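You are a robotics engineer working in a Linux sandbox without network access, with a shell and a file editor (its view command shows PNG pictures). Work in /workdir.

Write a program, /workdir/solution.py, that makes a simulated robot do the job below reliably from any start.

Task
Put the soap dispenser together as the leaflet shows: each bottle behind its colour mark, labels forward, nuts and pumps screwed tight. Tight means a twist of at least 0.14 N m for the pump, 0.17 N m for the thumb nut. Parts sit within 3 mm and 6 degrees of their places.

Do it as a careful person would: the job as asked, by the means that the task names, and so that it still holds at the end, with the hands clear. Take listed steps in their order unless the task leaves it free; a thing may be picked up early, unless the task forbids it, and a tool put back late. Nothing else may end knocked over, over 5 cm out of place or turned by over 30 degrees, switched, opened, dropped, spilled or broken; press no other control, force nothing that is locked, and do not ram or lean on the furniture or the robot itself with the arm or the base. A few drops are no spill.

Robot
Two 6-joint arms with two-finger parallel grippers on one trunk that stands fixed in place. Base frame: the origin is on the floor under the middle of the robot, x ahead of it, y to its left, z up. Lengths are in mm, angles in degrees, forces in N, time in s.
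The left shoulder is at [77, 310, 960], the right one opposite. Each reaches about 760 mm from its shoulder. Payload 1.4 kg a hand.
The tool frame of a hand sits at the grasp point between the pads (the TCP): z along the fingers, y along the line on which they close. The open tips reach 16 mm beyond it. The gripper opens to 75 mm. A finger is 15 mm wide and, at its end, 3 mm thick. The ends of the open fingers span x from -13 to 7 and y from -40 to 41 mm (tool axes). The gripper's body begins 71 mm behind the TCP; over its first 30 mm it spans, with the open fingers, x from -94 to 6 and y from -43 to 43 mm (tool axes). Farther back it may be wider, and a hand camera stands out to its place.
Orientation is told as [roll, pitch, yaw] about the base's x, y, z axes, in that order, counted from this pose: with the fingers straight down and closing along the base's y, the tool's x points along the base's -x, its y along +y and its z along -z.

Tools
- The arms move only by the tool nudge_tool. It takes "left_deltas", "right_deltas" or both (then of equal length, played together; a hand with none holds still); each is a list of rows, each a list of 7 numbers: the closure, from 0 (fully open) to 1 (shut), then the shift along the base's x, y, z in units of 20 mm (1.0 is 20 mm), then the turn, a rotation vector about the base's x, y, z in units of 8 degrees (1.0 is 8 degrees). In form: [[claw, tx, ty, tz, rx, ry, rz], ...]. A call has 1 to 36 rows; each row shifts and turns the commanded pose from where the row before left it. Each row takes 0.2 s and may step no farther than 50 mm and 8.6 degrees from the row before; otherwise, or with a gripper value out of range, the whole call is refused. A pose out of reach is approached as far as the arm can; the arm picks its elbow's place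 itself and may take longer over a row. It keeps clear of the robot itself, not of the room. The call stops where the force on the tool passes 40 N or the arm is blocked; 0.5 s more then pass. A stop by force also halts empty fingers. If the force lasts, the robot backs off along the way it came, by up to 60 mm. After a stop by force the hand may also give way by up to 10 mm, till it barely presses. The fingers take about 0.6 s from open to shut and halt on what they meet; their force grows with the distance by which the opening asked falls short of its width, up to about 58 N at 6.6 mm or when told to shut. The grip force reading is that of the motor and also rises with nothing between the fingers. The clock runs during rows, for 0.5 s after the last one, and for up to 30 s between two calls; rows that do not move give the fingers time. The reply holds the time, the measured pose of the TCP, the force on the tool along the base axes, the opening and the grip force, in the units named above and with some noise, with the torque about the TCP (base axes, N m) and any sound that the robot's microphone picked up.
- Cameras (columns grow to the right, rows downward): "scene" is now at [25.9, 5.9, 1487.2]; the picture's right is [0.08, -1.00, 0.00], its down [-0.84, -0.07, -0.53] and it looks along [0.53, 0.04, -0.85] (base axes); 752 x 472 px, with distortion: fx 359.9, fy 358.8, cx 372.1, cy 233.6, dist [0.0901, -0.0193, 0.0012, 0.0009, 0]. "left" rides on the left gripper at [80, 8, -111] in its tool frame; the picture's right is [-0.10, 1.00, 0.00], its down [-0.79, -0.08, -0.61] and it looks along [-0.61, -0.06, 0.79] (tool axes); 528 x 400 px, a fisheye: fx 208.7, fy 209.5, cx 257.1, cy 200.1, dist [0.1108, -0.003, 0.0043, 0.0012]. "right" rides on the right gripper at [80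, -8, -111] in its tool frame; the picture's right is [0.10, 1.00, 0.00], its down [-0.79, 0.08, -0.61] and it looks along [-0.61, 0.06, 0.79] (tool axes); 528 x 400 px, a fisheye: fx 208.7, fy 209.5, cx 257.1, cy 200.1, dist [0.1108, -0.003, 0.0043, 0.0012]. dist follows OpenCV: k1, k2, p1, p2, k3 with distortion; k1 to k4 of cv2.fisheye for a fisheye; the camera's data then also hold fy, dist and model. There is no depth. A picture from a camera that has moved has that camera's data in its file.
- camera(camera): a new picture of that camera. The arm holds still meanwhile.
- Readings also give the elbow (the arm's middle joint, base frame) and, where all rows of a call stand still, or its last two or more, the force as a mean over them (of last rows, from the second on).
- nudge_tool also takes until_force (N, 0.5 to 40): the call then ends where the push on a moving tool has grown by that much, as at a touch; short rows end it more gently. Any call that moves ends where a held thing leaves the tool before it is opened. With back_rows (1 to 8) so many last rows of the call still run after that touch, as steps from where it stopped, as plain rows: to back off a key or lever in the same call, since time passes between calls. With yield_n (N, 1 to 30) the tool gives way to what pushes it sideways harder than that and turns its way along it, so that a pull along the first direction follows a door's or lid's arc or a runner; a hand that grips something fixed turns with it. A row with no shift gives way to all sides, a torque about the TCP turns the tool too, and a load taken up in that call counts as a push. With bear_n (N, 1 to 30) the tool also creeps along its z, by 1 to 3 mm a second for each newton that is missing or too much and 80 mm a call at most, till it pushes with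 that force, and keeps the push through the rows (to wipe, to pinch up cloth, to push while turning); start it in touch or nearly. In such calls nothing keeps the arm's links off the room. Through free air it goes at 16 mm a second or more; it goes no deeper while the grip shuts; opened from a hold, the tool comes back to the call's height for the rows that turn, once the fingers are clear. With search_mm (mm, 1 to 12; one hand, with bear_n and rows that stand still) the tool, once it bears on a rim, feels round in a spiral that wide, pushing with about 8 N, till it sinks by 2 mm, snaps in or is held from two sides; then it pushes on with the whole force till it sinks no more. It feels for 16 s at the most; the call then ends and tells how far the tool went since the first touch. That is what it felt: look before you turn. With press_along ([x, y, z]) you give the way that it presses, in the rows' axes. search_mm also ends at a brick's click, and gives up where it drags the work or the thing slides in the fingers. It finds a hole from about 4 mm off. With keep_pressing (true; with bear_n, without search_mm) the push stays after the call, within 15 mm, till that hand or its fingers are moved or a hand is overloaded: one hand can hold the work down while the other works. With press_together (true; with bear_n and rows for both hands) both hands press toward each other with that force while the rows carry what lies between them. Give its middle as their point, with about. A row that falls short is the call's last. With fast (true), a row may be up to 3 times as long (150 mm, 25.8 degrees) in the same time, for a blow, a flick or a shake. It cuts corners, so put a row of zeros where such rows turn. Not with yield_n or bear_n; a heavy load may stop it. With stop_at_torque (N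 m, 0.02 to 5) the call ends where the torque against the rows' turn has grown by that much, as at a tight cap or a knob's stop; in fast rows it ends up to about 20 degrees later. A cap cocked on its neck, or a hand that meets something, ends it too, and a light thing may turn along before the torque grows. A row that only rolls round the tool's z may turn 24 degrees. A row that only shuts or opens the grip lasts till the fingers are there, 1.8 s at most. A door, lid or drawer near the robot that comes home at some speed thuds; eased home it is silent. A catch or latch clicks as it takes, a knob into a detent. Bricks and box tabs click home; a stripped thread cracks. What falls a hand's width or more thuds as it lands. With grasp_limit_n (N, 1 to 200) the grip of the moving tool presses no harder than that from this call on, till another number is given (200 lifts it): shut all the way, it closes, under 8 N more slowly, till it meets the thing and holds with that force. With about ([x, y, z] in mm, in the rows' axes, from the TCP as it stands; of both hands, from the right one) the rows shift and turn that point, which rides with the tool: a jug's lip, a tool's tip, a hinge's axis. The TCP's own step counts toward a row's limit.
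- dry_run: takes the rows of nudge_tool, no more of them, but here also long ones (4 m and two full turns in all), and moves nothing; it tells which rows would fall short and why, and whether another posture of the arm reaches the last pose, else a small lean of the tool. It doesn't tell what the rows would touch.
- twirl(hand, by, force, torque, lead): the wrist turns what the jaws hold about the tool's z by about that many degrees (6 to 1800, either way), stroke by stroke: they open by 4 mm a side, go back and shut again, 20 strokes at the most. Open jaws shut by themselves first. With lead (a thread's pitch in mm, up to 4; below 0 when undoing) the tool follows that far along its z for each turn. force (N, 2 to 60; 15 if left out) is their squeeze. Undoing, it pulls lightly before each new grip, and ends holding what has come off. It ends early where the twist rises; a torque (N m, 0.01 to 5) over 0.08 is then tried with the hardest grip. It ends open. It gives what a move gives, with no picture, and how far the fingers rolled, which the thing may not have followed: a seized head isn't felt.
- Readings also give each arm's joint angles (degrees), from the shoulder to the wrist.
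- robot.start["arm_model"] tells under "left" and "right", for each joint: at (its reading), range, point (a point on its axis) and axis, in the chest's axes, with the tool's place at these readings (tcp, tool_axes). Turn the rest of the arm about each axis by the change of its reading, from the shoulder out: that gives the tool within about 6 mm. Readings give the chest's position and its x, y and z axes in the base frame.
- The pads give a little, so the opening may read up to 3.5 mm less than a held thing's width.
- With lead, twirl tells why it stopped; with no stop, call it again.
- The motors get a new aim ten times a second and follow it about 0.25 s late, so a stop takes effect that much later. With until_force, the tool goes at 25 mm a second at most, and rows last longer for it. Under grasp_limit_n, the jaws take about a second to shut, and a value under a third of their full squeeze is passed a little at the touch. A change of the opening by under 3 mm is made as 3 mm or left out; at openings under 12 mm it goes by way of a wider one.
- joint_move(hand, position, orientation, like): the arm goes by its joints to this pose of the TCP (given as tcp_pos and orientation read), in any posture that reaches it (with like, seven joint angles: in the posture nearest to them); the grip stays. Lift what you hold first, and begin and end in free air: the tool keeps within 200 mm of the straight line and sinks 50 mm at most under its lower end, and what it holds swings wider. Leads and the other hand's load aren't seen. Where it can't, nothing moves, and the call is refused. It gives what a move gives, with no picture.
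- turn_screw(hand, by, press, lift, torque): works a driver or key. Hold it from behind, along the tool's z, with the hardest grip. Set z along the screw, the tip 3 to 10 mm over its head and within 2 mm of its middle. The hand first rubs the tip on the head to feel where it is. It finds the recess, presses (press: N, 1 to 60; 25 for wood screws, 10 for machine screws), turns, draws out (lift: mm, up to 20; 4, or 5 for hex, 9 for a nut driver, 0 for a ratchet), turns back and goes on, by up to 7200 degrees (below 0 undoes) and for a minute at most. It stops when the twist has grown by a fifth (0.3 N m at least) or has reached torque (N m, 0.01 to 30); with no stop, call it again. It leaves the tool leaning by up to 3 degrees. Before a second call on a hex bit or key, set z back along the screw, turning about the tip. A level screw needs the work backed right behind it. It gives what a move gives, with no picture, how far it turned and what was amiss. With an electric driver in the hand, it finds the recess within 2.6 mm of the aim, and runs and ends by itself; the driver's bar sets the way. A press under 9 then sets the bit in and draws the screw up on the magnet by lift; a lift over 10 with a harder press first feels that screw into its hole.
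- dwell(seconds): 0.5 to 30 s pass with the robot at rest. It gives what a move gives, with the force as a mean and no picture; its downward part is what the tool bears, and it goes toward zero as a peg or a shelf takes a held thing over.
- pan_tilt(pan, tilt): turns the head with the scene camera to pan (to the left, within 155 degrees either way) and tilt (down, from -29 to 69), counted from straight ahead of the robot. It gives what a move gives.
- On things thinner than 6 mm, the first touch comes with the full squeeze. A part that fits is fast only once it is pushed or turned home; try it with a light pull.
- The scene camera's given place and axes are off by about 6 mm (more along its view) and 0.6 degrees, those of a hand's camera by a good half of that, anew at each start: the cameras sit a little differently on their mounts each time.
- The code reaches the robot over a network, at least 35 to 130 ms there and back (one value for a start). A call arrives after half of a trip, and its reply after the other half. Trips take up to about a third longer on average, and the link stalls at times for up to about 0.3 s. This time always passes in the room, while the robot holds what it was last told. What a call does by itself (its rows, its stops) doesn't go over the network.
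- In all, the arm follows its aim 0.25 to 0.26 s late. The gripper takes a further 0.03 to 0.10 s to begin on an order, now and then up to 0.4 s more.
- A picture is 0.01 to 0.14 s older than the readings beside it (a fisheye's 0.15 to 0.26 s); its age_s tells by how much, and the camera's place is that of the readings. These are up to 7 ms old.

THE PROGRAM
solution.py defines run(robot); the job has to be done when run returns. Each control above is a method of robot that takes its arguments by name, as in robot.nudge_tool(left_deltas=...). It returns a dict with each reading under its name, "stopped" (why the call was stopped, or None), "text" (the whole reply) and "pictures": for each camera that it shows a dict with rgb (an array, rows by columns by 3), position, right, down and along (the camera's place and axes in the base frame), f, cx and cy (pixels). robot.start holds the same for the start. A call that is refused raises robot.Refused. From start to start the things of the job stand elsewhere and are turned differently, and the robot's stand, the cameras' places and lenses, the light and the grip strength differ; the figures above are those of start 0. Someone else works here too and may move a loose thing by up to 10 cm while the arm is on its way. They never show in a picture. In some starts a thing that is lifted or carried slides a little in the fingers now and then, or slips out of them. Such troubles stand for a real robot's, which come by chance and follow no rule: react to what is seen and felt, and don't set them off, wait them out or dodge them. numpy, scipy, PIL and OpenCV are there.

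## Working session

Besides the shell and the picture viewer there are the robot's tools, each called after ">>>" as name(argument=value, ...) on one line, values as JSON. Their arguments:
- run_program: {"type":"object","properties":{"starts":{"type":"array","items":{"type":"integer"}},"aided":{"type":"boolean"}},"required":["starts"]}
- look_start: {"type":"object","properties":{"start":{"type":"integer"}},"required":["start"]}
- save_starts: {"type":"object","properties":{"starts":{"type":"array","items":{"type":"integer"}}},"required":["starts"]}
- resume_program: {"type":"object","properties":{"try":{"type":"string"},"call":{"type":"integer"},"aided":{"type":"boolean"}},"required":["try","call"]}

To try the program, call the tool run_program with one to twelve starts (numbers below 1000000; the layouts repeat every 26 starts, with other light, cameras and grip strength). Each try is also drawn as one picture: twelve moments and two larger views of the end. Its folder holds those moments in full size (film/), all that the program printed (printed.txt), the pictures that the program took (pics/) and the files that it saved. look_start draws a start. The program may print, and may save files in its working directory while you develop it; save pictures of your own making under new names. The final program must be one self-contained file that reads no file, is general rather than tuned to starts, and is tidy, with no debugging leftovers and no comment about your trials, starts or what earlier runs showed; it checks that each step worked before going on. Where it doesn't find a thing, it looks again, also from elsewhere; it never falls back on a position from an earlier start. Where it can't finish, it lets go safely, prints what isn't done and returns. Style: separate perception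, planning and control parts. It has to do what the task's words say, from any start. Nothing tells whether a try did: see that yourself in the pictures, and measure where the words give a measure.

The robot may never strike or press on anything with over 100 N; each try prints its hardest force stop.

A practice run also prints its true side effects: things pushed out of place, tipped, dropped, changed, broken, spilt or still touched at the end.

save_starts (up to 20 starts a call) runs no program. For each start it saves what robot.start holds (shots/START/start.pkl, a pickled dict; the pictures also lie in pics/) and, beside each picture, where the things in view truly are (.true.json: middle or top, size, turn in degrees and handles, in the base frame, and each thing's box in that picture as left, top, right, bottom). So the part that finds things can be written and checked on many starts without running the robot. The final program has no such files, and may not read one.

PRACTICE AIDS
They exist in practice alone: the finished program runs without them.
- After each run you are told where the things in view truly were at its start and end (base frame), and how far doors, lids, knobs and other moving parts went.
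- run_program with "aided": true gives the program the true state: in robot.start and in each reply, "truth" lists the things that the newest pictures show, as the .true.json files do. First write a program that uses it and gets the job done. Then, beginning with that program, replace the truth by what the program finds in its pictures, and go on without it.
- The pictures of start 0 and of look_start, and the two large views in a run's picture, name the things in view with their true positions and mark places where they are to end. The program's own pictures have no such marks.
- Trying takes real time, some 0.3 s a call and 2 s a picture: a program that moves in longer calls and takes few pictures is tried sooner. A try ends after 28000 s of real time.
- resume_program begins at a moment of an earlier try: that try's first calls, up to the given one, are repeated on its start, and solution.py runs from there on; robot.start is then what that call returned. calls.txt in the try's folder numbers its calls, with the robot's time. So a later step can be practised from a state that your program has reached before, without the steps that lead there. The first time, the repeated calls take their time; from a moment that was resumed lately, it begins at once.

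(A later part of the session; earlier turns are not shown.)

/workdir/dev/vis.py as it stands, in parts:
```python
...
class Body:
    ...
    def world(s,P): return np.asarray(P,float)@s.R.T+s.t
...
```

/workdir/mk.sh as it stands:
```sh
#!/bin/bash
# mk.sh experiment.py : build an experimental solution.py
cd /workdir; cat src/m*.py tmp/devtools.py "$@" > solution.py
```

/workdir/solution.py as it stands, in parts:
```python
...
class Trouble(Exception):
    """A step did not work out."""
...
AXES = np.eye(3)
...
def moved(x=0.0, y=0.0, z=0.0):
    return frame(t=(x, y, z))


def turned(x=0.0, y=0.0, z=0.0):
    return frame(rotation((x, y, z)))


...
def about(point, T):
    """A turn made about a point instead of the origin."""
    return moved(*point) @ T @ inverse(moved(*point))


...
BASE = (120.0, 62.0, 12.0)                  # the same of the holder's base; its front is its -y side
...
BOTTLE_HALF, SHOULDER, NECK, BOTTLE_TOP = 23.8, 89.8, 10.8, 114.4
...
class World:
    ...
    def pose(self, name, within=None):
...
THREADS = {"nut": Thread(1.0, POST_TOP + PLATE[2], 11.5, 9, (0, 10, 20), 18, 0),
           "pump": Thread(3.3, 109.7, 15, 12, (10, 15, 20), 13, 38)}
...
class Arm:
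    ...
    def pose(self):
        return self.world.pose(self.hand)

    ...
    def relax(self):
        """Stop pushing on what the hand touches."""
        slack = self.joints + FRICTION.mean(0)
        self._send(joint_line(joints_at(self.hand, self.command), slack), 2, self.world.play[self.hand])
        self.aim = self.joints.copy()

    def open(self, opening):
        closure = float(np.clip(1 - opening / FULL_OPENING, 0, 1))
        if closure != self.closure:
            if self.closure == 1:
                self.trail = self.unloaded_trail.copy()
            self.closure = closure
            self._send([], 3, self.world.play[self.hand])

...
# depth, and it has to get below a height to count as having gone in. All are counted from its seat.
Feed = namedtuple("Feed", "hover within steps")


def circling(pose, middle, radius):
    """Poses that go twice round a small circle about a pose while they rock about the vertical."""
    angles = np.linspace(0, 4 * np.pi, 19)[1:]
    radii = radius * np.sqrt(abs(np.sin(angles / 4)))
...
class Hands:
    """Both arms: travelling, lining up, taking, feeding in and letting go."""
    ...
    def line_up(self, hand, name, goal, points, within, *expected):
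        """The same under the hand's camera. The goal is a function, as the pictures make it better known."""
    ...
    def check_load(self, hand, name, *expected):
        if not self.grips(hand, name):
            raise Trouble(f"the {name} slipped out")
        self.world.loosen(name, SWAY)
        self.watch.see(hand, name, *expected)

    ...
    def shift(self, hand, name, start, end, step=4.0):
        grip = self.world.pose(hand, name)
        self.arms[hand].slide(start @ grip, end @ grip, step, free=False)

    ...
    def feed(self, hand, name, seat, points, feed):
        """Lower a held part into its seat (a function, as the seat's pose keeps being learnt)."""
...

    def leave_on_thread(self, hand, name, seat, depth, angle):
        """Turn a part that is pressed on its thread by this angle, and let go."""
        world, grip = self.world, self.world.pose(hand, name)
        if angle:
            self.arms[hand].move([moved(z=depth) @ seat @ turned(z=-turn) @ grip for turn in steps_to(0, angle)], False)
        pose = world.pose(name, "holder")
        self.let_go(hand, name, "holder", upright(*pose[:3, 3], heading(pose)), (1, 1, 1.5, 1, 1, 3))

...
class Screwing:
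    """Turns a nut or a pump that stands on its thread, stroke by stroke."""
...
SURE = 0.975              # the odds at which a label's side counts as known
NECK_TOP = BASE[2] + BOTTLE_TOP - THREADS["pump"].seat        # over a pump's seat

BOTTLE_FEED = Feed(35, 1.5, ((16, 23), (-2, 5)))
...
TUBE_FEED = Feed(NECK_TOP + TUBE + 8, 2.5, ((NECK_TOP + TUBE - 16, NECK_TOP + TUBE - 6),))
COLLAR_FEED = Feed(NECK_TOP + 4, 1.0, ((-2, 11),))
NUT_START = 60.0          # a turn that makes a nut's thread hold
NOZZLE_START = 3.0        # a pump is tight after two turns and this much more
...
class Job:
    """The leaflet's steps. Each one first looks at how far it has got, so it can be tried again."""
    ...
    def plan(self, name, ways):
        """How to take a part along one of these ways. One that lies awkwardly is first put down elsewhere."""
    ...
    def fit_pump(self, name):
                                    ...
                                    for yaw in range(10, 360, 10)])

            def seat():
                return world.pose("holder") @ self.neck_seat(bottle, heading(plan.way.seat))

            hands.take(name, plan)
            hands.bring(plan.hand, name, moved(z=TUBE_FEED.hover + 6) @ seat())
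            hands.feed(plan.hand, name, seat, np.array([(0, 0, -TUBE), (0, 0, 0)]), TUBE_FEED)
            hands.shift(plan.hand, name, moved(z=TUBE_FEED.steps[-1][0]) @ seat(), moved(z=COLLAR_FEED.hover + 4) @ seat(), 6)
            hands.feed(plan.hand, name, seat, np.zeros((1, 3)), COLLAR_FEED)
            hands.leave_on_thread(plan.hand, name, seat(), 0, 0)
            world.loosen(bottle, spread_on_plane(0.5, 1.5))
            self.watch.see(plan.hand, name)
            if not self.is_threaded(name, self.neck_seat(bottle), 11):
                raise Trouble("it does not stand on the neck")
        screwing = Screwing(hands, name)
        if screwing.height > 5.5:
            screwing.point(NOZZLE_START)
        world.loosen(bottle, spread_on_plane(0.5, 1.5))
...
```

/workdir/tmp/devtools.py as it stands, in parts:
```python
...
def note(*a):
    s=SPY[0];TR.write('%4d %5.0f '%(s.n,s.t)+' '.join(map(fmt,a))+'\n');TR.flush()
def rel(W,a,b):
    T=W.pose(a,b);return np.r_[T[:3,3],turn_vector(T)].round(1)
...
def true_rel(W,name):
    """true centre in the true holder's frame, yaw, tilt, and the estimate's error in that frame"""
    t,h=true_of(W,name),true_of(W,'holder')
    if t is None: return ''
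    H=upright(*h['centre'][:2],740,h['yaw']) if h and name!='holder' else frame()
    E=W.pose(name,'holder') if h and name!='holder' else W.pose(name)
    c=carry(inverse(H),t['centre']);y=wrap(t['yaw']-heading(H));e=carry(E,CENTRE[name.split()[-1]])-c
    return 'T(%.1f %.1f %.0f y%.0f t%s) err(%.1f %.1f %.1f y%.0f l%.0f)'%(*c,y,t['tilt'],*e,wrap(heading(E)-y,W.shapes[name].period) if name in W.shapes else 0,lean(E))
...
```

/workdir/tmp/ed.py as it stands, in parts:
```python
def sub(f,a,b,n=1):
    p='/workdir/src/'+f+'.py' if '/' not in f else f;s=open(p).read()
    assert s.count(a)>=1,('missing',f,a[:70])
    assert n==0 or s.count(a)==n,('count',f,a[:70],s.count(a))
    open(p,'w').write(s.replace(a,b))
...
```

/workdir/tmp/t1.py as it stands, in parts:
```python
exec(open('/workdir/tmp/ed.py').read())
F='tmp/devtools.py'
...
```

```bash
cd /workdir; cat tmp/devtools.py; cat tmp/x.py; cat tmp/drop.py; cat tmp/e20.py; cat tmp/v.sh; cat ck.sh; cat tmp/feeds.py; cat tmp/collar.py; ls tmp | head -150
```

```text
import pickle,time,base64,zlib,traceback,functools
np.set_printoptions(suppress=True,linewidth=200,precision=2)
TR=open('trace.txt','w');JOB=[None];SPY=[None]
def fmt(x): return str(np.round(x,2)) if isinstance(x,(float,np.floating)) else str(np.round(x,1)) if isinstance(x,np.ndarray) else str(x)
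def note(*a):
    s=SPY[0];TR.write('%4d %5.0f '%(s.n,s.t)+' '.join(map(fmt,a))+'\n');TR.flush()
def rel(W,a,b):
    T=W.pose(a,b);return np.r_[T[:3,3],turn_vector(T)].round(1)
TNAMES={'dispenser holder':'holder','lock plate':'plate','thumb nut':'nut','drip pan':'pan','pump':'pump','bottle board':'bottle board','pump board':'pump board','shampoo refill bottle':'orange bottle','conditioner refill bottle':'white bottle','body wash refill bottle':'green bottle'}
CENTRE={'holder':(0,0,58),'plate':(0,0,2),'nut':(0,0,7.5),'pan':(0,0,8.5),'pump':(0,-5.5,-7.7),'bottle':(0,0,57),'board':(0,0,4)}
def true_of(W,name):
    tr=SPY[0].truth
    if not tr or name not in W.nodes: return None
    k=name if name in TNAMES.values() else name.split()[-1]
    c=carry(W.pose(name),CENTRE[name.split()[-1]])
    ts=[t for t in tr if TNAMES.get(t['name'])==k]
    return min(ts,key=lambda t:length(np.array(t['centre'])-c)) if ts else None
def true_rel(W,name):
    """true centre in the true holder's frame, yaw, tilt, and the estimate's error in that frame"""
    t,h=true_of(W,name),true_of(W,'holder')
    if t is None: return ''
    H=upright(*h['centre'][:2],740,h['yaw']) if h and name!='holder' else frame()
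    E=W.pose(name,'holder') if h and name!='holder' else W.pose(name)
    c=carry(inverse(H),t['centre']);y=wrap(t['yaw']-heading(H));e=carry(E,CENTRE[name.split()[-1]])-c
    return 'T(%.1f %.1f %.0f y%.0f t%s) err(%.1f %.1f %.1f y%.0f l%.0f)'%(*c,y,t['tilt'],*e,wrap(heading(E)-y,W.shapes[name].period) if name in W.shapes else 0,lean(E))
class Spy:
    def __init__(s,r): s._r=r;s.n=0;s.t=r.start['time_s'];s.start=r.start;s.Refused=r.Refused;s.truth=r.start.get('truth');s.last=None;s.log=[];s.pics=0
    def __getattr__(s,k):
        f=getattr(s._r,k)
        def g(**kw):
            out=f(**kw);s.n+=1;s.last=out;s.t=out.get('time_s',s.t)
            if out.get('truth'): s.truth=out['truth']
            if out.get('stopped'): note('STOP',k,out['stopped'])
            if k=='joint_move': note('JOINTMOVE')
            snd=[l for l in out.get('text','').split('\n') if 'sound' in l.lower() or 'thud' in l.lower() or 'click' in l.lower()]
            if snd: note('SOUND',snd)
            s.log.append((s.n,k,kw,{a:b for a,b in out.items() if a not in('pictures','text','arm_model')}))
            return out
        return g
def pack_world(W):
    W=W.copy();W.nodes={k:tuple(v) for k,v in W.nodes.items()};W.shapes=list(W.shapes);return W.__dict__
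def unpack_world(d):
    W=World.__new__(World);W.__dict__=d;W.nodes={k:Node(*v) for k,v in W.nodes.items()};W.shapes={k:THINGS[k][0] for k in W.shapes};return W
def checkpoint(J,tag):
    A={h:{k:v for k,v in a.__dict__.items() if k not in('robot','world')} for h,a in J.hands.arms.items()}
    for a in A.values(): a['reply']={k:v for k,v in a['reply'].items() if k not in('pictures','truth','arm_model')}
    rest=lambda o,skip:{k:v for k,v in o.__dict__.items() if k not in skip}
    pickle.dump((pack_world(J.world),A,rest(J,('robot','world','watch','hands')),rest(J.watch,('robot','world','blanks')),rest(J.hands,('world','watch','arms','kinds')),FIRST[0],SPY[0].n),open('ck_%04d.pkl'%SPY[0].n,'wb'))
FIRST=[None]
def restore(robot,blob):
    Wd,A,j,w,h,first,n=pickle.loads(zlib.decompress(base64.b64decode(blob)));robot.start=first;robot.n=n;J=Job(robot);W=unpack_world(Wd);J.world.__dict__=W.__dict__
    J.__dict__.update(j);J.watch.__dict__.update(w);J.hands.__dict__.update(h)
    for k,d in A.items(): J.hands.arms[k].__dict__.update(d)
    return J
def draw(world,view,sc=2):
    O=[view.outline(world.shapes[n],world.pose(n),world.solids(n)) for n in world.shapes];uv=np.vstack([o.pixels for o in O]+[np.zeros((0,2))])
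    im=(255*np.clip(view.light/view.middle*.3,0,1)**(1/2.2)*(.6+.4*view.free[...,None])).astype(np.uint8)
    im=cv2.resize(np.ascontiguousarray(im[...,::-1]),None,fx=sc,fy=sc,interpolation=cv2.INTER_CUBIC)
    for u,v in uv: cv2.circle(im,(int(((u+.5)*sc-.5)*16),int(((v+.5)*sc-.5)*16)),11,(255,0,255),-1,cv2.LINE_AA,4)
    return im
def hook(cls,name,before=None,after=None):
    f=getattr(cls,name)
    @functools.wraps(f)
    def g(self,*a,**k):
        if before: before(self,*a)
        try: out=f(self,*a,**k)
        except Trouble as e:
            if not getattr(e,'noted',0): note('TROUBLE in',name,e);e.noted=1
            raise
        if after: after(self,out,*a)
        return out
    setattr(cls,name,g)
LAST={}
def short(n): return n if ' ' not in n else n[:2]+n.split()[-1][:2]
hook(World,'observe',after=lambda W,m,view,*a:LAST.__setitem__('m',m) if W is JOB[0].world and not a else None)
_pic=Watch.picture;PICS={}
def picture(self,camera):
    out=self.robot.camera(camera=camera);pickle.dump((pack_world(self.world),camera,out['pictures'][camera],out.get('truth')),open('w_%04d.pkl'%SPY[0].n,'wb'))
    v=self.world.view(out['pictures'][camera],camera);PICS[id(v)]=out['pictures'][camera]
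    while len(PICS)>30: PICS.pop(next(iter(PICS)))
    return v
Watch.picture=picture
def after_learn(w,out,view):
    W=w.world;cv2.imwrite('o_%04d.jpg'%SPY[0].n,draw(W,view),[1,80])
    note('  see',view.camera[0],' '.join('%s%s:%.2f/%.2f/%.2f'%('!' if n in out[1] else '',short(n),*m) for n,m in LAST.get('m',{}).items() if m.share>.1))
    n=LAST.get('focus')
    if n in W.shapes and 'holder' in W.shapes: note('     ',n,'on',W.parent(n),true_rel(W,n),'grip %s'%rel(W,n,W.parent(n)) if W.parent(n) in SIDE else '',w.labels.get(n,''))
hook(Watch,'learn',after=after_learn)
hook(Watch,'search',after=lambda w,out,view,n,*a:note('search',n,true_rel(w.world,n) if n in w.world.shapes else 'no'))
hook(Watch,'search_stray',after=lambda w,out,views,n,*a:note('stray',n,out,w.world.parent(n) if out else '',true_rel(w.world,n) if out else ''))
hook(Watch,'lose',before=lambda w,n:note('lose',n))
hook(Watch,'see')
def at_step(J,what,method,*a):
    LAST['focus']=a[0] if a else {'fit_plate':'plate','fit_pan':'pan'}.get(method.__name__,'holder');checkpoint(J,what);note('==',what)
    pickle.dump(SPY[0].log,open('log.pkl','wb'))
def after_step(J,ok,what,*a):
    n=LAST['focus'];note('== done' if ok else '== FAILED',what,true_rel(J.world,n),'| holder',true_rel(J.world,'holder'))
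hook(Job,'attempt',at_step,after_step)
def brief(a): return [x for x in a if isinstance(x,(str,int,float))]
for _n in 'park travel line_up grip take bring let_go drag feed leave_on_thread lift put_back put_down rub set_down clear shut_on'.split():
    hook(Hands,_n,before=(lambda _n:lambda s,*a:note(_n,*brief(a)) if _n!='park' else None)(_n),after=(lambda s,o,h,*a:note('  opening',s.arms[h].opening)) if _n=='shut_on' else None)
hook(Screwing,'_stroke',after=lambda s,o:note('  stroke',s.hand,'to',s.yaw-s.last,'of',s.first-s.last,'twists',np.round(o,2).tolist(),'free',float(np.median(s.free_twists)),'h',s.height))
for _n in ('point','tighten'): hook(Screwing,_n,before=(lambda _n:lambda s,*a:note(_n,s.name,s.hand,s.tilt))(_n))
hook(Arm,'settle',after=lambda s,o,pose:note('  settle miss',(s.pose[:3,3]-pose[:3,3]),turn_vector(s.pose@inverse(pose))))
hook(Arm,'slide',after=lambda s,o,a,pose,*r:note('  slide miss',(s.pose[:3,3]-pose[:3,3]),turn_vector(s.pose@inverse(pose)),'F',np.array(s.reply[s.hand+'_force'])))
for _n in 'fit_bottle fit_plate fit_nut fit_pump fit_pan check stand_holder get_acquainted inspect rearrange plan locate'.split(): hook(Job,_n)
_cg=choose_grasp
def choose_grasp(W,n,ways,kinds):
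    t=time.time();p=_cg(W,n,ways,kinds)
    note('plan',n,*((p.hand,'w',p.kind.width,'tilt',lean(p.grasp),'at take',lean(W.pose(n)@p.grasp),'at place',lean(p.way.poses[-1]@p.square),'rating',p.rating,'cost',p.way.cost) if p else ('NONE',)),'%.0fs'%(time.time()-t));return p
_fs=find_stray
def find_stray(W,views,n,place):
    t=time.time();out=_fs(W,views,n,place);note('find_stray',n,len(views),'rating',out.rating,'%.0fs'%(time.time()-t))
    pickle.dump((pack_world(W),[(PICS[id(v)],v.camera,v.pose,v.free) for v in views],n,place,SPY[0].truth,out.rating,out.pose),open('s_%04d.pkl'%SPY[0].n,'wb'));return out
BLOB=None;FROM=0;UNTIL=99
def run(robot):
    robot=SPY[0]=Spy(robot);FIRST[0]={k:v for k,v in robot.start.items() if k not in('arm_model','truth')}
    J=JOB[0]=restore(robot,BLOB) if BLOB else Job(robot);FIRST[0]={k:v for k,v in robot.start.items() if k not in('arm_model','truth')}
    steps=J.steps;J.steps=lambda:steps()[FROM:UNTIL]
    global checkpoint
    _ck=checkpoint
    def checkpoint(J,t):
        s=J.__dict__.pop('steps');_ck(J,t);J.steps=s
    try: J.run()
    except Exception: note(traceback.format_exc());print('CRASH')
    finally: pickle.dump(robot.log,open('log.pkl','wb'))
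    if robot.truth:
        for n in J.world.shapes: note('END',n,true_rel(J.world,n))
TRIES=3
# practice only: let parts fall on purpose
TRIES=4
RNG=[None]
def _rng():
    if RNG[0] is None: RNG[0]=np.random.default_rng(int(abs(np.sum(SPY[0].start['left_tcp_pos'])*10+np.sum(SPY[0].start['pictures']['scene']['rgb'][::50,::50]))))
    return RNG[0]
_bring=Hands.bring;_feed=Hands.feed;LATER=set()
def bring(s,hand,name,pose):
    if name in PENDING:
        r=_rng();PENDING.remove(name)
        if r.uniform()<HOVER and name!='pan': LATER.add(name)
        else:
            s.park(*(o for o in SIDE if o!=hand));route=plan_route(s.world,hand,pose@s.world.pose(hand,name));arm=s.arms[hand]
            k=int(r.integers(1,max(2,len(route)-1)));arm.move(route[:k]);arm.closure=1-min(75,s.kinds[name].opening+8)/75;arm.trail=arm.unloaded_trail.copy()
            arm.move((route[k:]+route[-1:]*3)[:3]);note('INJECTED',name,k,len(route),arm.pose[:3,3]);s.kinds[name]=s.kinds[name]._replace(width=500);raise Trouble('injected drop')
    _bring(s,hand,name,pose)
def feed(s,hand,name,seat,points,feed_):
    if name in LATER:
        LATER.remove(name);s.arms[hand].open(min(75,s.kinds[name].opening+8));note('INJECTED at hover',name);s.kinds[name]=s.kinds[name]._replace(width=500);raise Trouble('injected drop')
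    _feed(s,hand,name,seat,points,feed_)
Hands.bring=bring;Hands.feed=feed
_clear=Hands.clear
def clear(s):
    _clear(s)
    for n,k in s.kinds.items():
        if k.width==500: s.kinds[n]=kind_of(n)
Hands.clear=clear
HOVER=.2
PENDING=set(MARKS);UNTIL=5
#!/bin/bash
# v.sh run start from to [grep -v pattern]
awk -v a=$3 -v b=$4 '$1>=a && $1<=b' /workdir/runs/$1_start$2/trace.txt | sed -E 's/ +/ /g; s/\[ /[/g; s/ (pubo|bobo):[0-9./]+//g; s/0\.([0-9][0-9])/\1/g' | grep -vE "${5:-NOTHING}" | cut -c1-${W:-190}
#!/bin/bash
# ck.sh checkpoint.pkl -> tmp/blob.py
python3 -c "
import base64,zlib,sys
print('BLOB=',repr(base64.b64encode(zlib.compress(open('$1','rb').read()))))" > /workdir/tmp/blob.py
import glob,re,sys,collections
S=collections.defaultdict(list)
for d in sorted(sum((glob.glob('/workdir/runs/%s_start*'%r) for r in sys.argv[1:]),[])):
    L=open(d+'/trace.txt').read().split('\n')
    for i,l in enumerate(L):
        m=re.match(r'\s*(\d+)\s+\d+ feed (\w+) (.*)',l)
        if not m: continue
        s='';key=None;prev=''
        for x in L[i+1:]:
            if re.search(r' (let_go|leave_on_thread|feed|TROUBLE)',x):
                if 'TROUBLE' in x: s+='!'
                break
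            if ' line_up ' in x: s+='L';key=key or m[3].split()[-1]+re.search(r' (\d\.\d) ',x)[1];prev='L'
            elif 'slide miss' in x: s+='s';prev='s'
            elif '  see' in x: s+='.' 
        S[key].append(d[-2:]+m[2][0]+':'+s)
for k,v in S.items(): print(k,' '.join(v))
exec(open('/workdir/tmp/lib.py').read())
import re
for d in sorted(glob.glob('/workdir/runs/%s_start*'%sys.argv[1])):
    L=open(d+'/trace.txt').read().split('\n');log={n:(k,kw,o) for n,k,kw,o in pickle.load(open(d+'/log.pkl','rb'))}
    for i,l in enumerate(L):
        m=re.match(r'\s*(\d+)\s+\d+ line_up (\w+) (\w+ pump) 1.0',l)
        if not m: continue
        j=next((j for j in range(i+1,len(L)) if 'slide miss' in L[j] or 'TROUBLE' in L[j]),None)
        if 'TROUBLE' in L[j]: print(d[-7:],'trouble');continue
        n=int(L[j].split()[0])-1
        f=d+'/w_%04d.pkl'%n
        if not os.path.exists(f): continue
        W,cam,pic,tr=load_w(f) if 0 else pickle.load(open(f,'rb'))
        o=log[n][2];tr=o['truth'];tcp=np.array(o[m[2]+'_tcp_pos']) if m[2]+'_tcp_pos' in o else np.array(log[n-1][2][m[2]+'_tcp_pos'])
        p=min((t for t in tr if t['name']=='pump'),key=lambda t:length(np.array(t['centre'])-tcp));b=min((t for t in tr if 'refill' in t['name']),key=lambda t:length(np.array(t['centre'][:2])-p['centre'][:2]))
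        ax=carry(upright(*p['centre'],p['yaw']),(0,5.5,0))
        miss=np.array(re.findall(r'-?\d+\.\d*',L[j].split('slide miss')[1])[:3],float)
        print(d[-2:],n,m[2][0],m[3][:2],'true off',(ax-b['centre'])[:2].round(1),'z',p['centre'][2]-740-119,'tilt',p['tilt'],b['tilt'],'miss',miss,'FAIL' if miss[2]>13.5 else '')
a.png
all.py
armdata.pkl
b.png
band.py
band2.py
band3.py
band4.py
band5.py
bg.py
blob.py
c1.py
c2.py
c3.py
collar.py
common.py
crop.py
dbg.pkl
dbg.py
devtools.py
dims.pkl
dims_1.5.pkl
dims_2.2.pkl
drop.py
e1.py
e10.py
e11.py
e12.py
e13.py
e14.py
e15.py
e16.py
e17.py
e18.py
e2.py
e20.py
e3.py
e4.py
e5.py
e6.py
e7.py
e8.py
e9.py
ed.py
f1.py
f1.txt
f2.py
f2.txt
f3.py
f4.py
f5.py
f6.py
f7.py
f_plate.png
f_pump.png
fa.txt
fake.py
fake2.py
fb.txt
feeds.py
fingers.pkl
fs.py
fs2.py
g1.pkl
g1.py
g2.pkl
gone.py
gone2.py
h1.py
hold_poses.pkl
hold_poses2.pkl
kin1.py
kin2.py
l2.py
lay.py
lg.py
lib.py
m0.png
m12.png
m18.png
m24.png
m6.png
mk1.py
mont.py
moves.py
nutv.py
o.py
o1
o1.py
o2
o2.py
ortho.py
panf.py
panm.py
panm2.py
panm3.py
panonly.py
panv.py
poses3.pkl
poses4.pkl
poses4_1.5.pkl
poses4_2.2.pkl
r1.py
rect.py
s1.txt
s2.txt
s26.jpg
s27.jpg
s28.jpg
s29.jpg
s30.jpg
s31.jpg
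s32.jpg
s33.jpg
s34.jpg
s35.jpg
s36.jpg
s37.jpg
shapes0.py
sheet.py
slides.py
src_old
src_old2
src_old3
st0.py
still.py
surv.py
t.py
t1.py
t2.py
t2a.txt
t2b.txt
t3.py
t3a.txt
t3b.txt
t4.py
t5.py
tones.pkl
tones.py
tones2.py
tr.py
v.sh
views.pkl
w26.pkl
w27.pkl
w28.pkl
w29.pkl
w30.pkl
w31.pkl
w32.pkl
```

```bash
cd /workdir; python3 tmp/feeds.py 034; OMP_NUM_THREADS=1 python3 tmp/collar.py 034; cat tmp/lib.py; cat tmp/ed.py
```

```text
bottle1.5 52l:L..s.s. 52l:L.s...s. 52l:L.s.s. 53l:L.s.s. 53l:L.s.s. 53l:L...s.s. 54l:L..s.s. 54l:L.s.s. 54l:L.s..s. 55l:L.s.s. 55l:L.s.s. 55l:L.s.s. 56l:L.s.s. 56l:L..s.s. 56l:L..s.s. 57l:L..s.s. 57l:L..s.s. 57l:L..s.s. 58l:L.s.s. 58l:L.s.s. 58l:L..s.s. 59l:L.s.s. 59l:L.s..s. 59l:L.s.s. 60l:L.s.s. 60l:L.s.s. 60l:L.s.s. 61l:L.s.s. 61l:L..s.s. 61l:L.s.s. 62l:L.s.s. 62l:L.s.s. 62l:L..s..s. 63l:L.s.s. 63l:L.s....sL..s..s. 63l:L.s.s.
plate1.2 52r:L..s.s. 53r:L.s.s. 53l:L.s..s. 54l:L.s.s. 55l:L.s.s. 56r:L..s..s. 57l:L.s.s. 58l:L.s.s. 59l:L.s.s. 61l:L.s.s. 62r:L..s..s. 63r:L.s.s.
nut0.7 52r:L...s. 53r:L..s.. 53r:L.s. 54r:L.s.. 54l:L..s.. 55r:L.s. 55l:L..s. 56r:L..s....sL..s. 56l:L..s. 57r:L.s. 57l:L.s. 58l:L.s. 58r:L...s. 59l:L.s....sL.s. 59r:L.s.... 61l:L.s. 61l:L..s. 62r:L..s. 62l:L..s. 63r:L...s. 63r:L..s.
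pump2.5 53r:L.s.s 53r:L.s.s 53r:L.s.s 53r:L.s.s 54r:L.s.s 54r:L.s.s 54r:L.s.s 55r:L.s.s 55r:L.s.s 55r:L.s.s 56r:L.s.s 56r:L.s.s 56r:L.s.s 57r:L.s.s 57r:L.s.s 57r:L.s.s 58r:L.s.s 58r:L.s.s 58r:L.s.s 58r:L.s.s 59r:L.s.s 59r:L.s.s 59r:L.s.s 61r:L..s.s 61r:L.s.s 61l:L.s.s 62r:L.s.s 62r:L.s.s 62r:L.s.s 62r:L..s.s 63r:L.s.s 63r:L.s.s 63r:L.s.s
pump1.0 53r:L..s. 53r:L..s. 53r:L..s....sL..s....sL.s....sL..! 53r:L.s....sL..s....sL....s....sL.s. 54r:L..s. 54r:L..s....sL.s....sL..s. 54r:L.s. 55r:L..s. 55r:L.s. 55r:L.s. 56r:L..s. 56r:L.s. 56r:L.s. 57r:L..s....sL..s. 57r:L..s....sL.s. 57r:L..s. 58r:L.s. 58r:L.s. 58r:L..s....sL.s....sL...s..! 58r:L..s....sL..s....sL..s. 59r:L..s. 59r:L.s. 59r:L.s. 61r:L..s. 61r:L..s....sL..s. 61l:L..s. 62r:L.s....sL.s....sL...s....sL.s....s! 62r:L...s....sL..s....sL..s....sL.s. 62r:L.s.. 62r:L.s.. 63r:L..s....sL.s. 63r:L.s....sL.s.. 63r:L.s.
53 507 r fi true off [-0.2  0.4] z 3.0 tilt 1 0 miss [ 1.3 -1.3  8.4] 
53 622 r se true off [ 1.  -0.6] z 4.0 tilt 1 0 miss [-0.1 -2.   8.7] 
53 747 r th true off [-0.   0.4] z 3.0 tilt 1 0 miss [ 0.9  1.1 16.4] FAIL
53 760 r th true off [-0.5  1.5] z 4.0 tilt 1 0 miss [-0.1  2.8 16.7] FAIL
53 771 r th true off [-0.2  0.5] z 5.0 tilt 4 0 miss [-2.3  1.7 16.2] FAIL
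start53 trouble
53 821 r th true off [0.1 1.4] z 2.0 tilt 0 0 miss [ 0.8  2.2 18.2] FAIL
53 835 r th true off [0.2 0.4] z 3.0 tilt 1 0 miss [-0.7  4.6 18. ] FAIL
53 857 r th true off [-0.5  1.5] z 3.0 tilt 2 0 miss [ 2.1  1.8 17.8] FAIL
53 868 r th true off [-0.8 -0.5] z 3.0 tilt 1 0 miss [-0.7  1.   7.8] 
54 477 r fi true off [-0.1 -0.6] z 3.0 tilt 1 0 miss [ 0.9 -1.4  8.1] 
54 587 r se true off [-1.   2.4] z 5.0 tilt 0 0 miss [ 2.3  1.6 16.4] FAIL
54 599 r se true off [-0.6  0.3] z 4.0 tilt 6 0 miss [-0.1  6.3 17.9] FAIL
54 614 r se true off [-0.   0.1] z 2.0 tilt 1 0 miss [0.4 0.7 8.2] 
54 735 r th true off [-0.   1.4] z 4.0 tilt 1 0 miss [ 0.1 -0.7  9.2] 
55 413 r fi true off [-0.2  1.8] z 5.0 tilt 1 0 miss [ 0.8 -1.2  8.3] 
55 529 r se true off [ 0.2 -0.5] z 4.0 tilt 0 0 miss [ 1.1 -1.3  8.7] 
55 646 r th true off [ 0.  -0.5] z 4.0 tilt 1 0 miss [ 1.1 -1.5  8.4] 
56 471 r fi true off [0.7 0.5] z 4.0 tilt 1 0 miss [ 1.4 -1.2  8.5] 
56 584 r se true off [0.7 0.5] z 4.0 tilt 1 0 miss [-0.4 -1.   8.2] 
56 704 r th true off [-0.4 -0.7] z 3.0 tilt 1 0 miss [ 0.8 -0.6  8.3] 
57 468 r fi true off [-0.5  1.3] z 5.0 tilt 0 0 miss [ 2.5  3.4 17.8] FAIL
57 484 r fi true off [-0.6 -0.7] z 5.0 tilt 2 0 miss [ 0.8 -0.2  8.1] 
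57 594 r se true off [-0.5  0.5] z 4.0 tilt 0 0 miss [ 0.3  0.4 17.5] FAIL
57 606 r se true off [-0.2  0.4] z 3.0 tilt 2 0 miss [-1.6  0.6  7.7] 
57 714 r th true off [-0.4 -0.5] z 2.0 tilt 1 0 miss [ 0.4 -0.   8.7] 
58 520 r fi true off [-0.2  0.2] z 3.0 tilt 1 0 miss [ 1.8 -1.7  8.9] 
58 650 r se true off [0.8 1.4] z 1.0 tilt 0 0 miss [ 0.2  0.3 10.2] 
58 782 r th true off [-0.3  1.2] z 4.0 tilt 1 0 miss [ 0.6  0.4 17.9] FAIL
58 794 r th true off [-1.   0.1] z 2.0 tilt 4 0 miss [ 1.5  5.  18.1] FAIL
58 818 r th true off [-1.4  0.9] z 4.0 tilt 1 0 miss [ 0.1  3.1 17.4] FAIL
58 872 r th true off [-0.9  1.1] z 2.0 tilt 1 0 miss [ 0.5  0.4 18.2] FAIL
58 886 r th true off [-1.6 -0.1] z 3.0 tilt 3 0 miss [ 3.   4.6 18. ] FAIL
58 902 r th true off [-0.2 -0.2] z 4.0 tilt 1 0 miss [1.6 0.6 8. ] 
59 427 r fi true off [1.  0.1] z 4.0 tilt 1 0 miss [ 0.2 -1.7  8.6] 
59 561 r se true off [ 0.1 -0.6] z 3.0 tilt 1 0 miss [1.  0.1 8.5] 
59 683 r th true off [-0.8  0.4] z 3.0 tilt 0 0 miss [ 0.7 -0.3  8.1] 
61 453 r fi true off [0.3 0.5] z 3.0 tilt 0 0 miss [ 1.8 -0.9  8.1] 
61 563 r se true off [-0.6  1.5] z 3.0 tilt 1 0 miss [ 2.2  2.4 16.7] FAIL
61 576 r se true off [-1.7 -0.5] z 3.0 tilt 2 0 miss [1.7 0.  8.9] 
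61 683 l th true off [-1.1  0.6] z 3.0 tilt 1 0 miss [ 0.1 -1.8  7.3] 
62 488 r fi true off [-0.8  0. ] z 3.0 tilt 1 0 miss [ 1.4  1.6 17.6] FAIL
62 498 r fi true off [-0.7 -0. ] z 3.0 tilt 2 0 miss [ 3.1  4.8 17.7] FAIL
62 515 r fi true off [-0.5  0.9] z 2.0 tilt 1 0 miss [ 4.9  0.8 17.2] FAIL
62 526 r fi true off [-2.1  0.7] z 5.0 tilt 4 0 miss [ 3.   3.4 15.7] FAIL
62 593 r fi true off [1.1 3.1] z 4.0 tilt 1 0 miss [ 3.3  4.6 17. ] FAIL
62 606 r fi true off [-1.9 -0.9] z 5.0 tilt 3 0 miss [ 2.6  4.5 17.3] FAIL
62 622 r fi true off [0.2 1. ] z 3.0 tilt 1 0 miss [ 3.3  3.1 17.2] FAIL
62 636 r fi true off [-0.4 -1.1] z 2.0 tilt 5 0 miss [-0.   1.8  9. ] 
62 736 r se true off [-1.   0.4] z 5.0 tilt 1 0 miss [ 0.2  0.4 18. ] FAIL
62 854 r th true off [ 0.3 -0.7] z 3.0 tilt 1 0 miss [-0.9 -0.2 17.7] FAIL
63 458 r fi true off [0.9 0.4] z 5.0 tilt 1 0 miss [ 1.   1.6 18.2] FAIL
63 470 r fi true off [-1.4  0.5] z 4.0 tilt 0 0 miss [-0.  -0.2  8.9] 
63 585 r se true off [0.4 0.5] z 4.0 tilt 1 0 miss [ 1.3  0.7 17.8] FAIL
63 596 r se true off [-0.6 -1.5] z 3.0 tilt 2 0 miss [-0.4 -0.3 17.8] FAIL
63 710 r th true off [-0.5  0.7] z 2.0 tilt 0 0 miss [ 0.6 -0.8  8.4] 
import glob,json,pickle,time,sys,os
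for _f in sorted(glob.glob('/workdir/src/m*.py')): exec(compile(open(_f).read(),_f,'exec'))
np.set_printoptions(suppress=True,linewidth=200,precision=2)
def truth(s):
    T={}
    for c in ('scene','left','right'):
        for t in json.load(open(f'/workdir/shots/{s%26}/pics/000_{c}.true.json'))['things']: T[(t['name'],tuple(t['centre']))]=t
    return list(T.values())
def true_poses(tr):
    out={};n={'pump':0,'nut':0}
    for t in tr:
        k={'dispenser holder':'holder','lock plate':'plate','thumb nut':'nut','drip pan':'pan','pump':'pump','bottle board':'bottle board','pump board':'pump board','shampoo refill bottle':'orange bottle','conditioner refill bottle':'white bottle','body wash refill bottle':'green bottle'}.get(t['name'])
        if not k: continue
        T=upright(*t['centre'][:2],t['foot_top_z'][0],t['yaw'])
        if k=='pump': T=T@moved(0,5.5,60)
        if k in n: n[k]+=1;k+=f' {n[k]}'
        out[k]=T
    return out
def shape_of(k):
    return holder_shape() if k=='holder' else board_shape(k[0]=='p') if 'board' in k else bottle_shape(k.split()[0]) if 'bottle' in k else plate_shape() if k=='plate' else pan_shape() if k=='pan' else nut_shape() if 'nut' in k else pump_shape()
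def draw(world,view,names=None,sc=2,crop=True,rgb=None,pad=15):
    O=[view.outline(world.shapes[n],world.pose(n),world.solids(n)) for n in names or world.shapes];uv=np.vstack([o.pixels for o in O]);h,w=view.free.shape
    x0,y0,x1,y1=0,0,w,h
    if crop and len(uv): x0,y0=np.maximum(uv.min(0)-pad,0).astype(int);x1,y1=np.minimum(uv.max(0)+pad,[w,h]).astype(int)
    im=(255*np.clip(view.light/view.middle*.3,0,1)**(1/2.2)*(.6+.4*view.free[...,None])).astype(np.uint8)
    im=cv2.resize(np.ascontiguousarray(im[y0:y1,x0:x1,::-1]),None,fx=sc,fy=sc,interpolation=cv2.INTER_CUBIC)
    for u,v in uv: cv2.circle(im,(int(((u-x0+.5)*sc-.5)*16),int(((v-y0+.5)*sc-.5)*16)),11,(255,0,255),-1,cv2.LINE_AA,4)
    return im
def tile(ims,cols,f='/workdir/tmp/a.png',maxw=1600):
    ims=list(ims);rows=[]
    for i in range(0,len(ims),cols):
        h=max(m.shape[0] for m in ims[i:i+cols]);rows.append(np.hstack([cv2.copyMakeBorder(m,0,h-m.shape[0],0,2,0) for m in ims[i:i+cols]]))
    w=max(r.shape[1] for r in rows);m=np.vstack([cv2.copyMakeBorder(r,0,2,0,w-r.shape[1],0) for r in rows])
    if w>maxw: m=cv2.resize(m,None,fx=maxw/w,fy=maxw/w,interpolation=cv2.INTER_AREA)
    cv2.imwrite(f,m)
def load_world(f):
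    W=World.__new__(World);W.__dict__=pickle.load(open(f,'rb')) if isinstance(f,str) else f;W.nodes={k:Node(*v) for k,v in W.nodes.items()};W.shapes={k:shape_of(k) for k in W.shapes};return W
TNAMES={'dispenser holder':'holder','lock plate':'plate','thumb nut':'nut','drip pan':'pan','pump':'pump','bottle board':'bottle board','pump board':'pump board','shampoo refill bottle':'orange bottle','conditioner refill bottle':'white bottle','body wash refill bottle':'green bottle'}
CENTRE={'holder':(0,0,58),'plate':(0,0,2),'nut':(0,0,7.5),'pan':(0,0,8.5),'pump':(0,-5.5,-7.7),'bottle':(0,0,57),'board':(0,0,4)}
def load_w(f):
    Wd,cam,pic,tr=pickle.load(open(f,'rb'));W=World.__new__(World);W.__dict__=Wd;W.nodes={k:Node(*v) for k,v in W.nodes.items()};W.shapes={k:THINGS[k][0] for k in W.shapes};return W,cam,pic,tr
def true_of(W,name,tr):
    k=name if name in TNAMES.values() else name.split()[-1];c=carry(W.pose(name),CENTRE[name.split()[-1]])
    ts=[t for t in tr or [] if TNAMES.get(t['name'])==k]
    if not ts: return None,None
    t=min(ts,key=lambda t:length(np.array(t['centre'])-c));return t,c-t['centre']
def sub(f,a,b,n=1):
    p='/workdir/src/'+f+'.py' if '/' not in f else f;s=open(p).read()
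    assert s.count(a)>=1,('missing',f,a[:70])
    assert n==0 or s.count(a)==n,('count',f,a[:70],s.count(a))
    open(p,'w').write(s.replace(a,b))
def block(f,a,b,new):
    p='/workdir/src/'+f+'.py' if '/' not in f else f;s=open(p).read();i=s.index(a);j=s.index(b,i+1) if b else len(s)
    open(p,'w').write(s[:i]+new+s[j:])
```

```bash
cd /workdir; grep -n "== " runs/034_start54/trace.txt | cut -c1-170; ls runs/034_start54/ck_*
```

```text
1:   0     0 == find the parts
30:  13    71 == done find the parts T(488.0 132.0 798 y-49 t0) err(-5.7 0.2 0.0 y0 l0) | holder T(488.0 132.0 798 y-49 t0) err(-5.7 0.2 0.0 y0 l0)
31:  13    71 == stand the holder within reach
53:  29   104 == done stand the holder within reach T(389.0 62.0 798 y1 t0) err(-5.0 1.4 0.0 y-0 l0) | holder T(389.0 62.0 798 y1 t0) err(-5.0 1.4 0.0 y-0 l0)
54:  29   104 == put the green bottle in
95:  57   160 == done put the green bottle in T(56.4 22.0 69 y0 t0) err(0.3 -0.4 0.0 y0 l0) | holder T(389.0 62.0 798 y1 t0) err(-5.4 0.7 0.0 y-0 l0)
96:  57   160 == put the white bottle in
133:  82   214 == done put the white bottle in T(0.4 22.0 69 y-1 t0) err(-0.7 -0.4 -0.0 y1 l0) | holder T(389.0 62.0 798 y1 t0) err(-5.1 1.1 0.0 y-0 l0)
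134:  82   214 == put the orange bottle in
175: 110   272 == done put the orange bottle in T(-55.6 22.0 69 y1 t0) err(-0.5 0.2 0.0 y-0 l0) | holder T(389.0 62.0 798 y1 t0) err(-4.6 1.0 0.0 y-0 l0)
176: 110   272 == put the lock plate on
212: 134   314 == done put the lock plate on T(-0.6 21.0 105 y0 t0) err(-0.3 -0.3 0.0 y-0 l0) | holder T(389.0 62.0 798 y1 t0) err(-4.8 1.1 0.0 y-0 l0)
213: 134   314 == screw the first nut on
309: 281   661 == done screw the first nut on T(-107.6 21.9 114 y-134 t0) err(-0.1 0.2 0.5 y0 l0) | holder T(389.0 62.0 798 y1 t0) err(-5.1 0.7 0.0 y0 l0)
310: 281   661 == screw the second nut on
447: 448  1073 == done screw the second nut on T(108.4 21.1 114 y33 t0) err(-0.6 0.6 0.5 y0 l0) | holder T(389.0 62.0 798 y1 t0) err(-5.2 1.2 0.0 y-0 l0)
448: 448  1073 == screw the first pump on
555: 562  1311 == done screw the first pump on T(56.3 16.0 102 y4 t0) err(-0.5 0.5 0.3 y-2 l0) | holder T(389.0 62.0 798 y1 t0) err(-5.3 1.3 0.0 y-0 l0)
556: 562  1311 == screw the second pump on
704: 710  1629 == done screw the second pump on T(0.3 16.0 102 y2 t0) err(-0.2 0.2 0.4 y-2 l0) | holder T(389.0 62.0 798 y1 t0) err(-5.3 1.5 0.0 y-0 l0)
705: 710  1629 == screw the third pump on
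816: 829  1875 == done screw the third pump on T(-55.7 17.0 102 y0 t0) err(-0.2 -0.6 0.3 y-1 l0) | holder T(389.0 62.0 798 y1 t0) err(-5.2 1.4 0.0 y-0 l0)
817: 829  1875 == put the drip pan in
860: 862  1951 == done put the drip pan in T(0.4 -33.0 20 y0 t0) err(0.1 -0.3 -0.0 y-0 l2) | holder T(389.0 62.0 798 y1 t0) err(-5.0 1.3 0.0 y-0 l0)
861: 862  1951 == check the dispenser
864: 865  1961 == done check the dispenser T(389.0 62.0 798 y1 t0) err(-5.0 1.3 0.0 y-0 l0) | holder T(389.0 62.0 798 y1 t0) err(-5.0 1.3 0.0 y-0 l0)
runs/034_start54/ck_0000.pkl
runs/034_start54/ck_0013.pkl
runs/034_start54/ck_0029.pkl
runs/034_start54/ck_0057.pkl
runs/034_start54/ck_0082.pkl
runs/034_start54/ck_0110.pkl
runs/034_start54/ck_0134.pkl
runs/034_start54/ck_0281.pkl
runs/034_start54/ck_0448.pkl
runs/034_start54/ck_0562.pkl
runs/034_start54/ck_0710.pkl
runs/034_start54/ck_0829.pkl
runs/034_start54/ck_0862.pkl
```

```bash
cd /workdir; cp -r src tmp/src_old4; cat > tmp/t.py <<'EOF'
exec(open('/workdir/tmp/ed.py').read())
sub('m8_hands','''    def leave_on_thread(self''','''    def hook_on(self, hand, name, seat):
        """Put a pump's collar over a neck. It comes down tipped, so its low side catches on the neck and centres it."""
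        axis = self.world.pose(hand)[:3, 1]

        def stop(ahead, height, tip):
            tipped = about(seat()[:3, 3], turned(*-tip * axis)) @ seat()
            return moved(*ahead * np.cross(axis, AXES[2])) @ moved(z=height) @ tipped

        for _ in range(5):
            self.line_up(hand, name, lambda: stop(*HOOK_STOPS[0]), np.zeros((1, 3)), 1.2, name, "holder")
            for a, b in zip(HOOK_STOPS, HOOK_STOPS[1:]):
                self.shift(hand, name, stop(*a), stop(*b), 3)
            self.check_load(hand, name, "holder")
            if self.world.pose(name)[2, 3] < stop(0, NECK_TOP - 5.5, 0)[2, 3]:
                return
            self.shift(hand, name, stop(*HOOK_STOPS[-1]), stop(0, NECK_TOP + 8, 0))
        raise Trouble(f"the {name} would not go over the neck")

    def leave_on_thread(self''')
sub('m8_hands','''Feed = namedtuple("Feed", "hover within steps")
''','''Feed = namedtuple("Feed", "hover within steps")

# A collar's way onto a neck: how far it is ahead of its seat, how high over it, and how much it is tipped.
NECK_TOP = BASE[2] + BOTTLE_TOP - THREADS["pump"].seat
HOOK_STOPS = ((-2.5, NECK_TOP + 5, 8), (-2.5, NECK_TOP - 6, 8), (5, NECK_TOP - 7, 8), (2, NECK_TOP - 10, 0), (0, -2, 0))
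''')
sub('m9_job','''NECK_TOP = BASE[2] + BOTTLE_TOP - THREADS["pump"].seat        # over a pump's seat
''','')
sub('m9_job','''COLLAR_FEED = Feed(NECK_TOP + 4, 1.0, ((-2, 11),))
''','')
sub('m9_job','''moved(z=COLLAR_FEED.hover + 4) @ seat(), 6)
            hands.feed(plan.hand, name, seat, np.zeros((1, 3)), COLLAR_FEED)
''','''moved(z=NECK_TOP + 9) @ seat(), 6)
            hands.hook_on(plan.hand, name, seat)
''')
EOF
python3 tmp/t.py
sed -i "s/feed leave_on_thread lift/feed hook_on leave_on_thread lift/" tmp/devtools.py
cat > tmp/e21.py <<'EOF'
# collar loop
TRIES=2
_steps=Job.steps
Job.steps=lambda s:[x for i,x in enumerate(_steps(s)) if i in (0,1,2,3,4,5,8,9)]
Screwing.point=lambda s,g:None
Screwing.tighten=lambda s:None
_hook=Hands.hook_on
def hook_on(self,hand,name,seat):
    r=np.random.default_rng(SPY[0].n)
    for k in range(7):
        off=r.uniform(-1.5,1.5,2)*(k>0);n0=SPY[0].n
        note('TRIAL',k,off)
        _hook(self,hand,name,lambda:moved(*off)@seat())
        note('RESULT',k,off,'calls',SPY[0].n-n0,true_rel(self.world,name),'grip',rel(self.world,name,hand))
        if k<6:
            self.arms[hand].relax();self.shift(hand,name,moved(z=6)@seat(),moved(z=NECK_TOP+9)@seat())
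Hands.hook_on=hook_on
EOF
./mk.sh tmp/e21.py; python3 -c "import ast;ast.parse(open('solution.py').read())"
```

```text
(no output)
```

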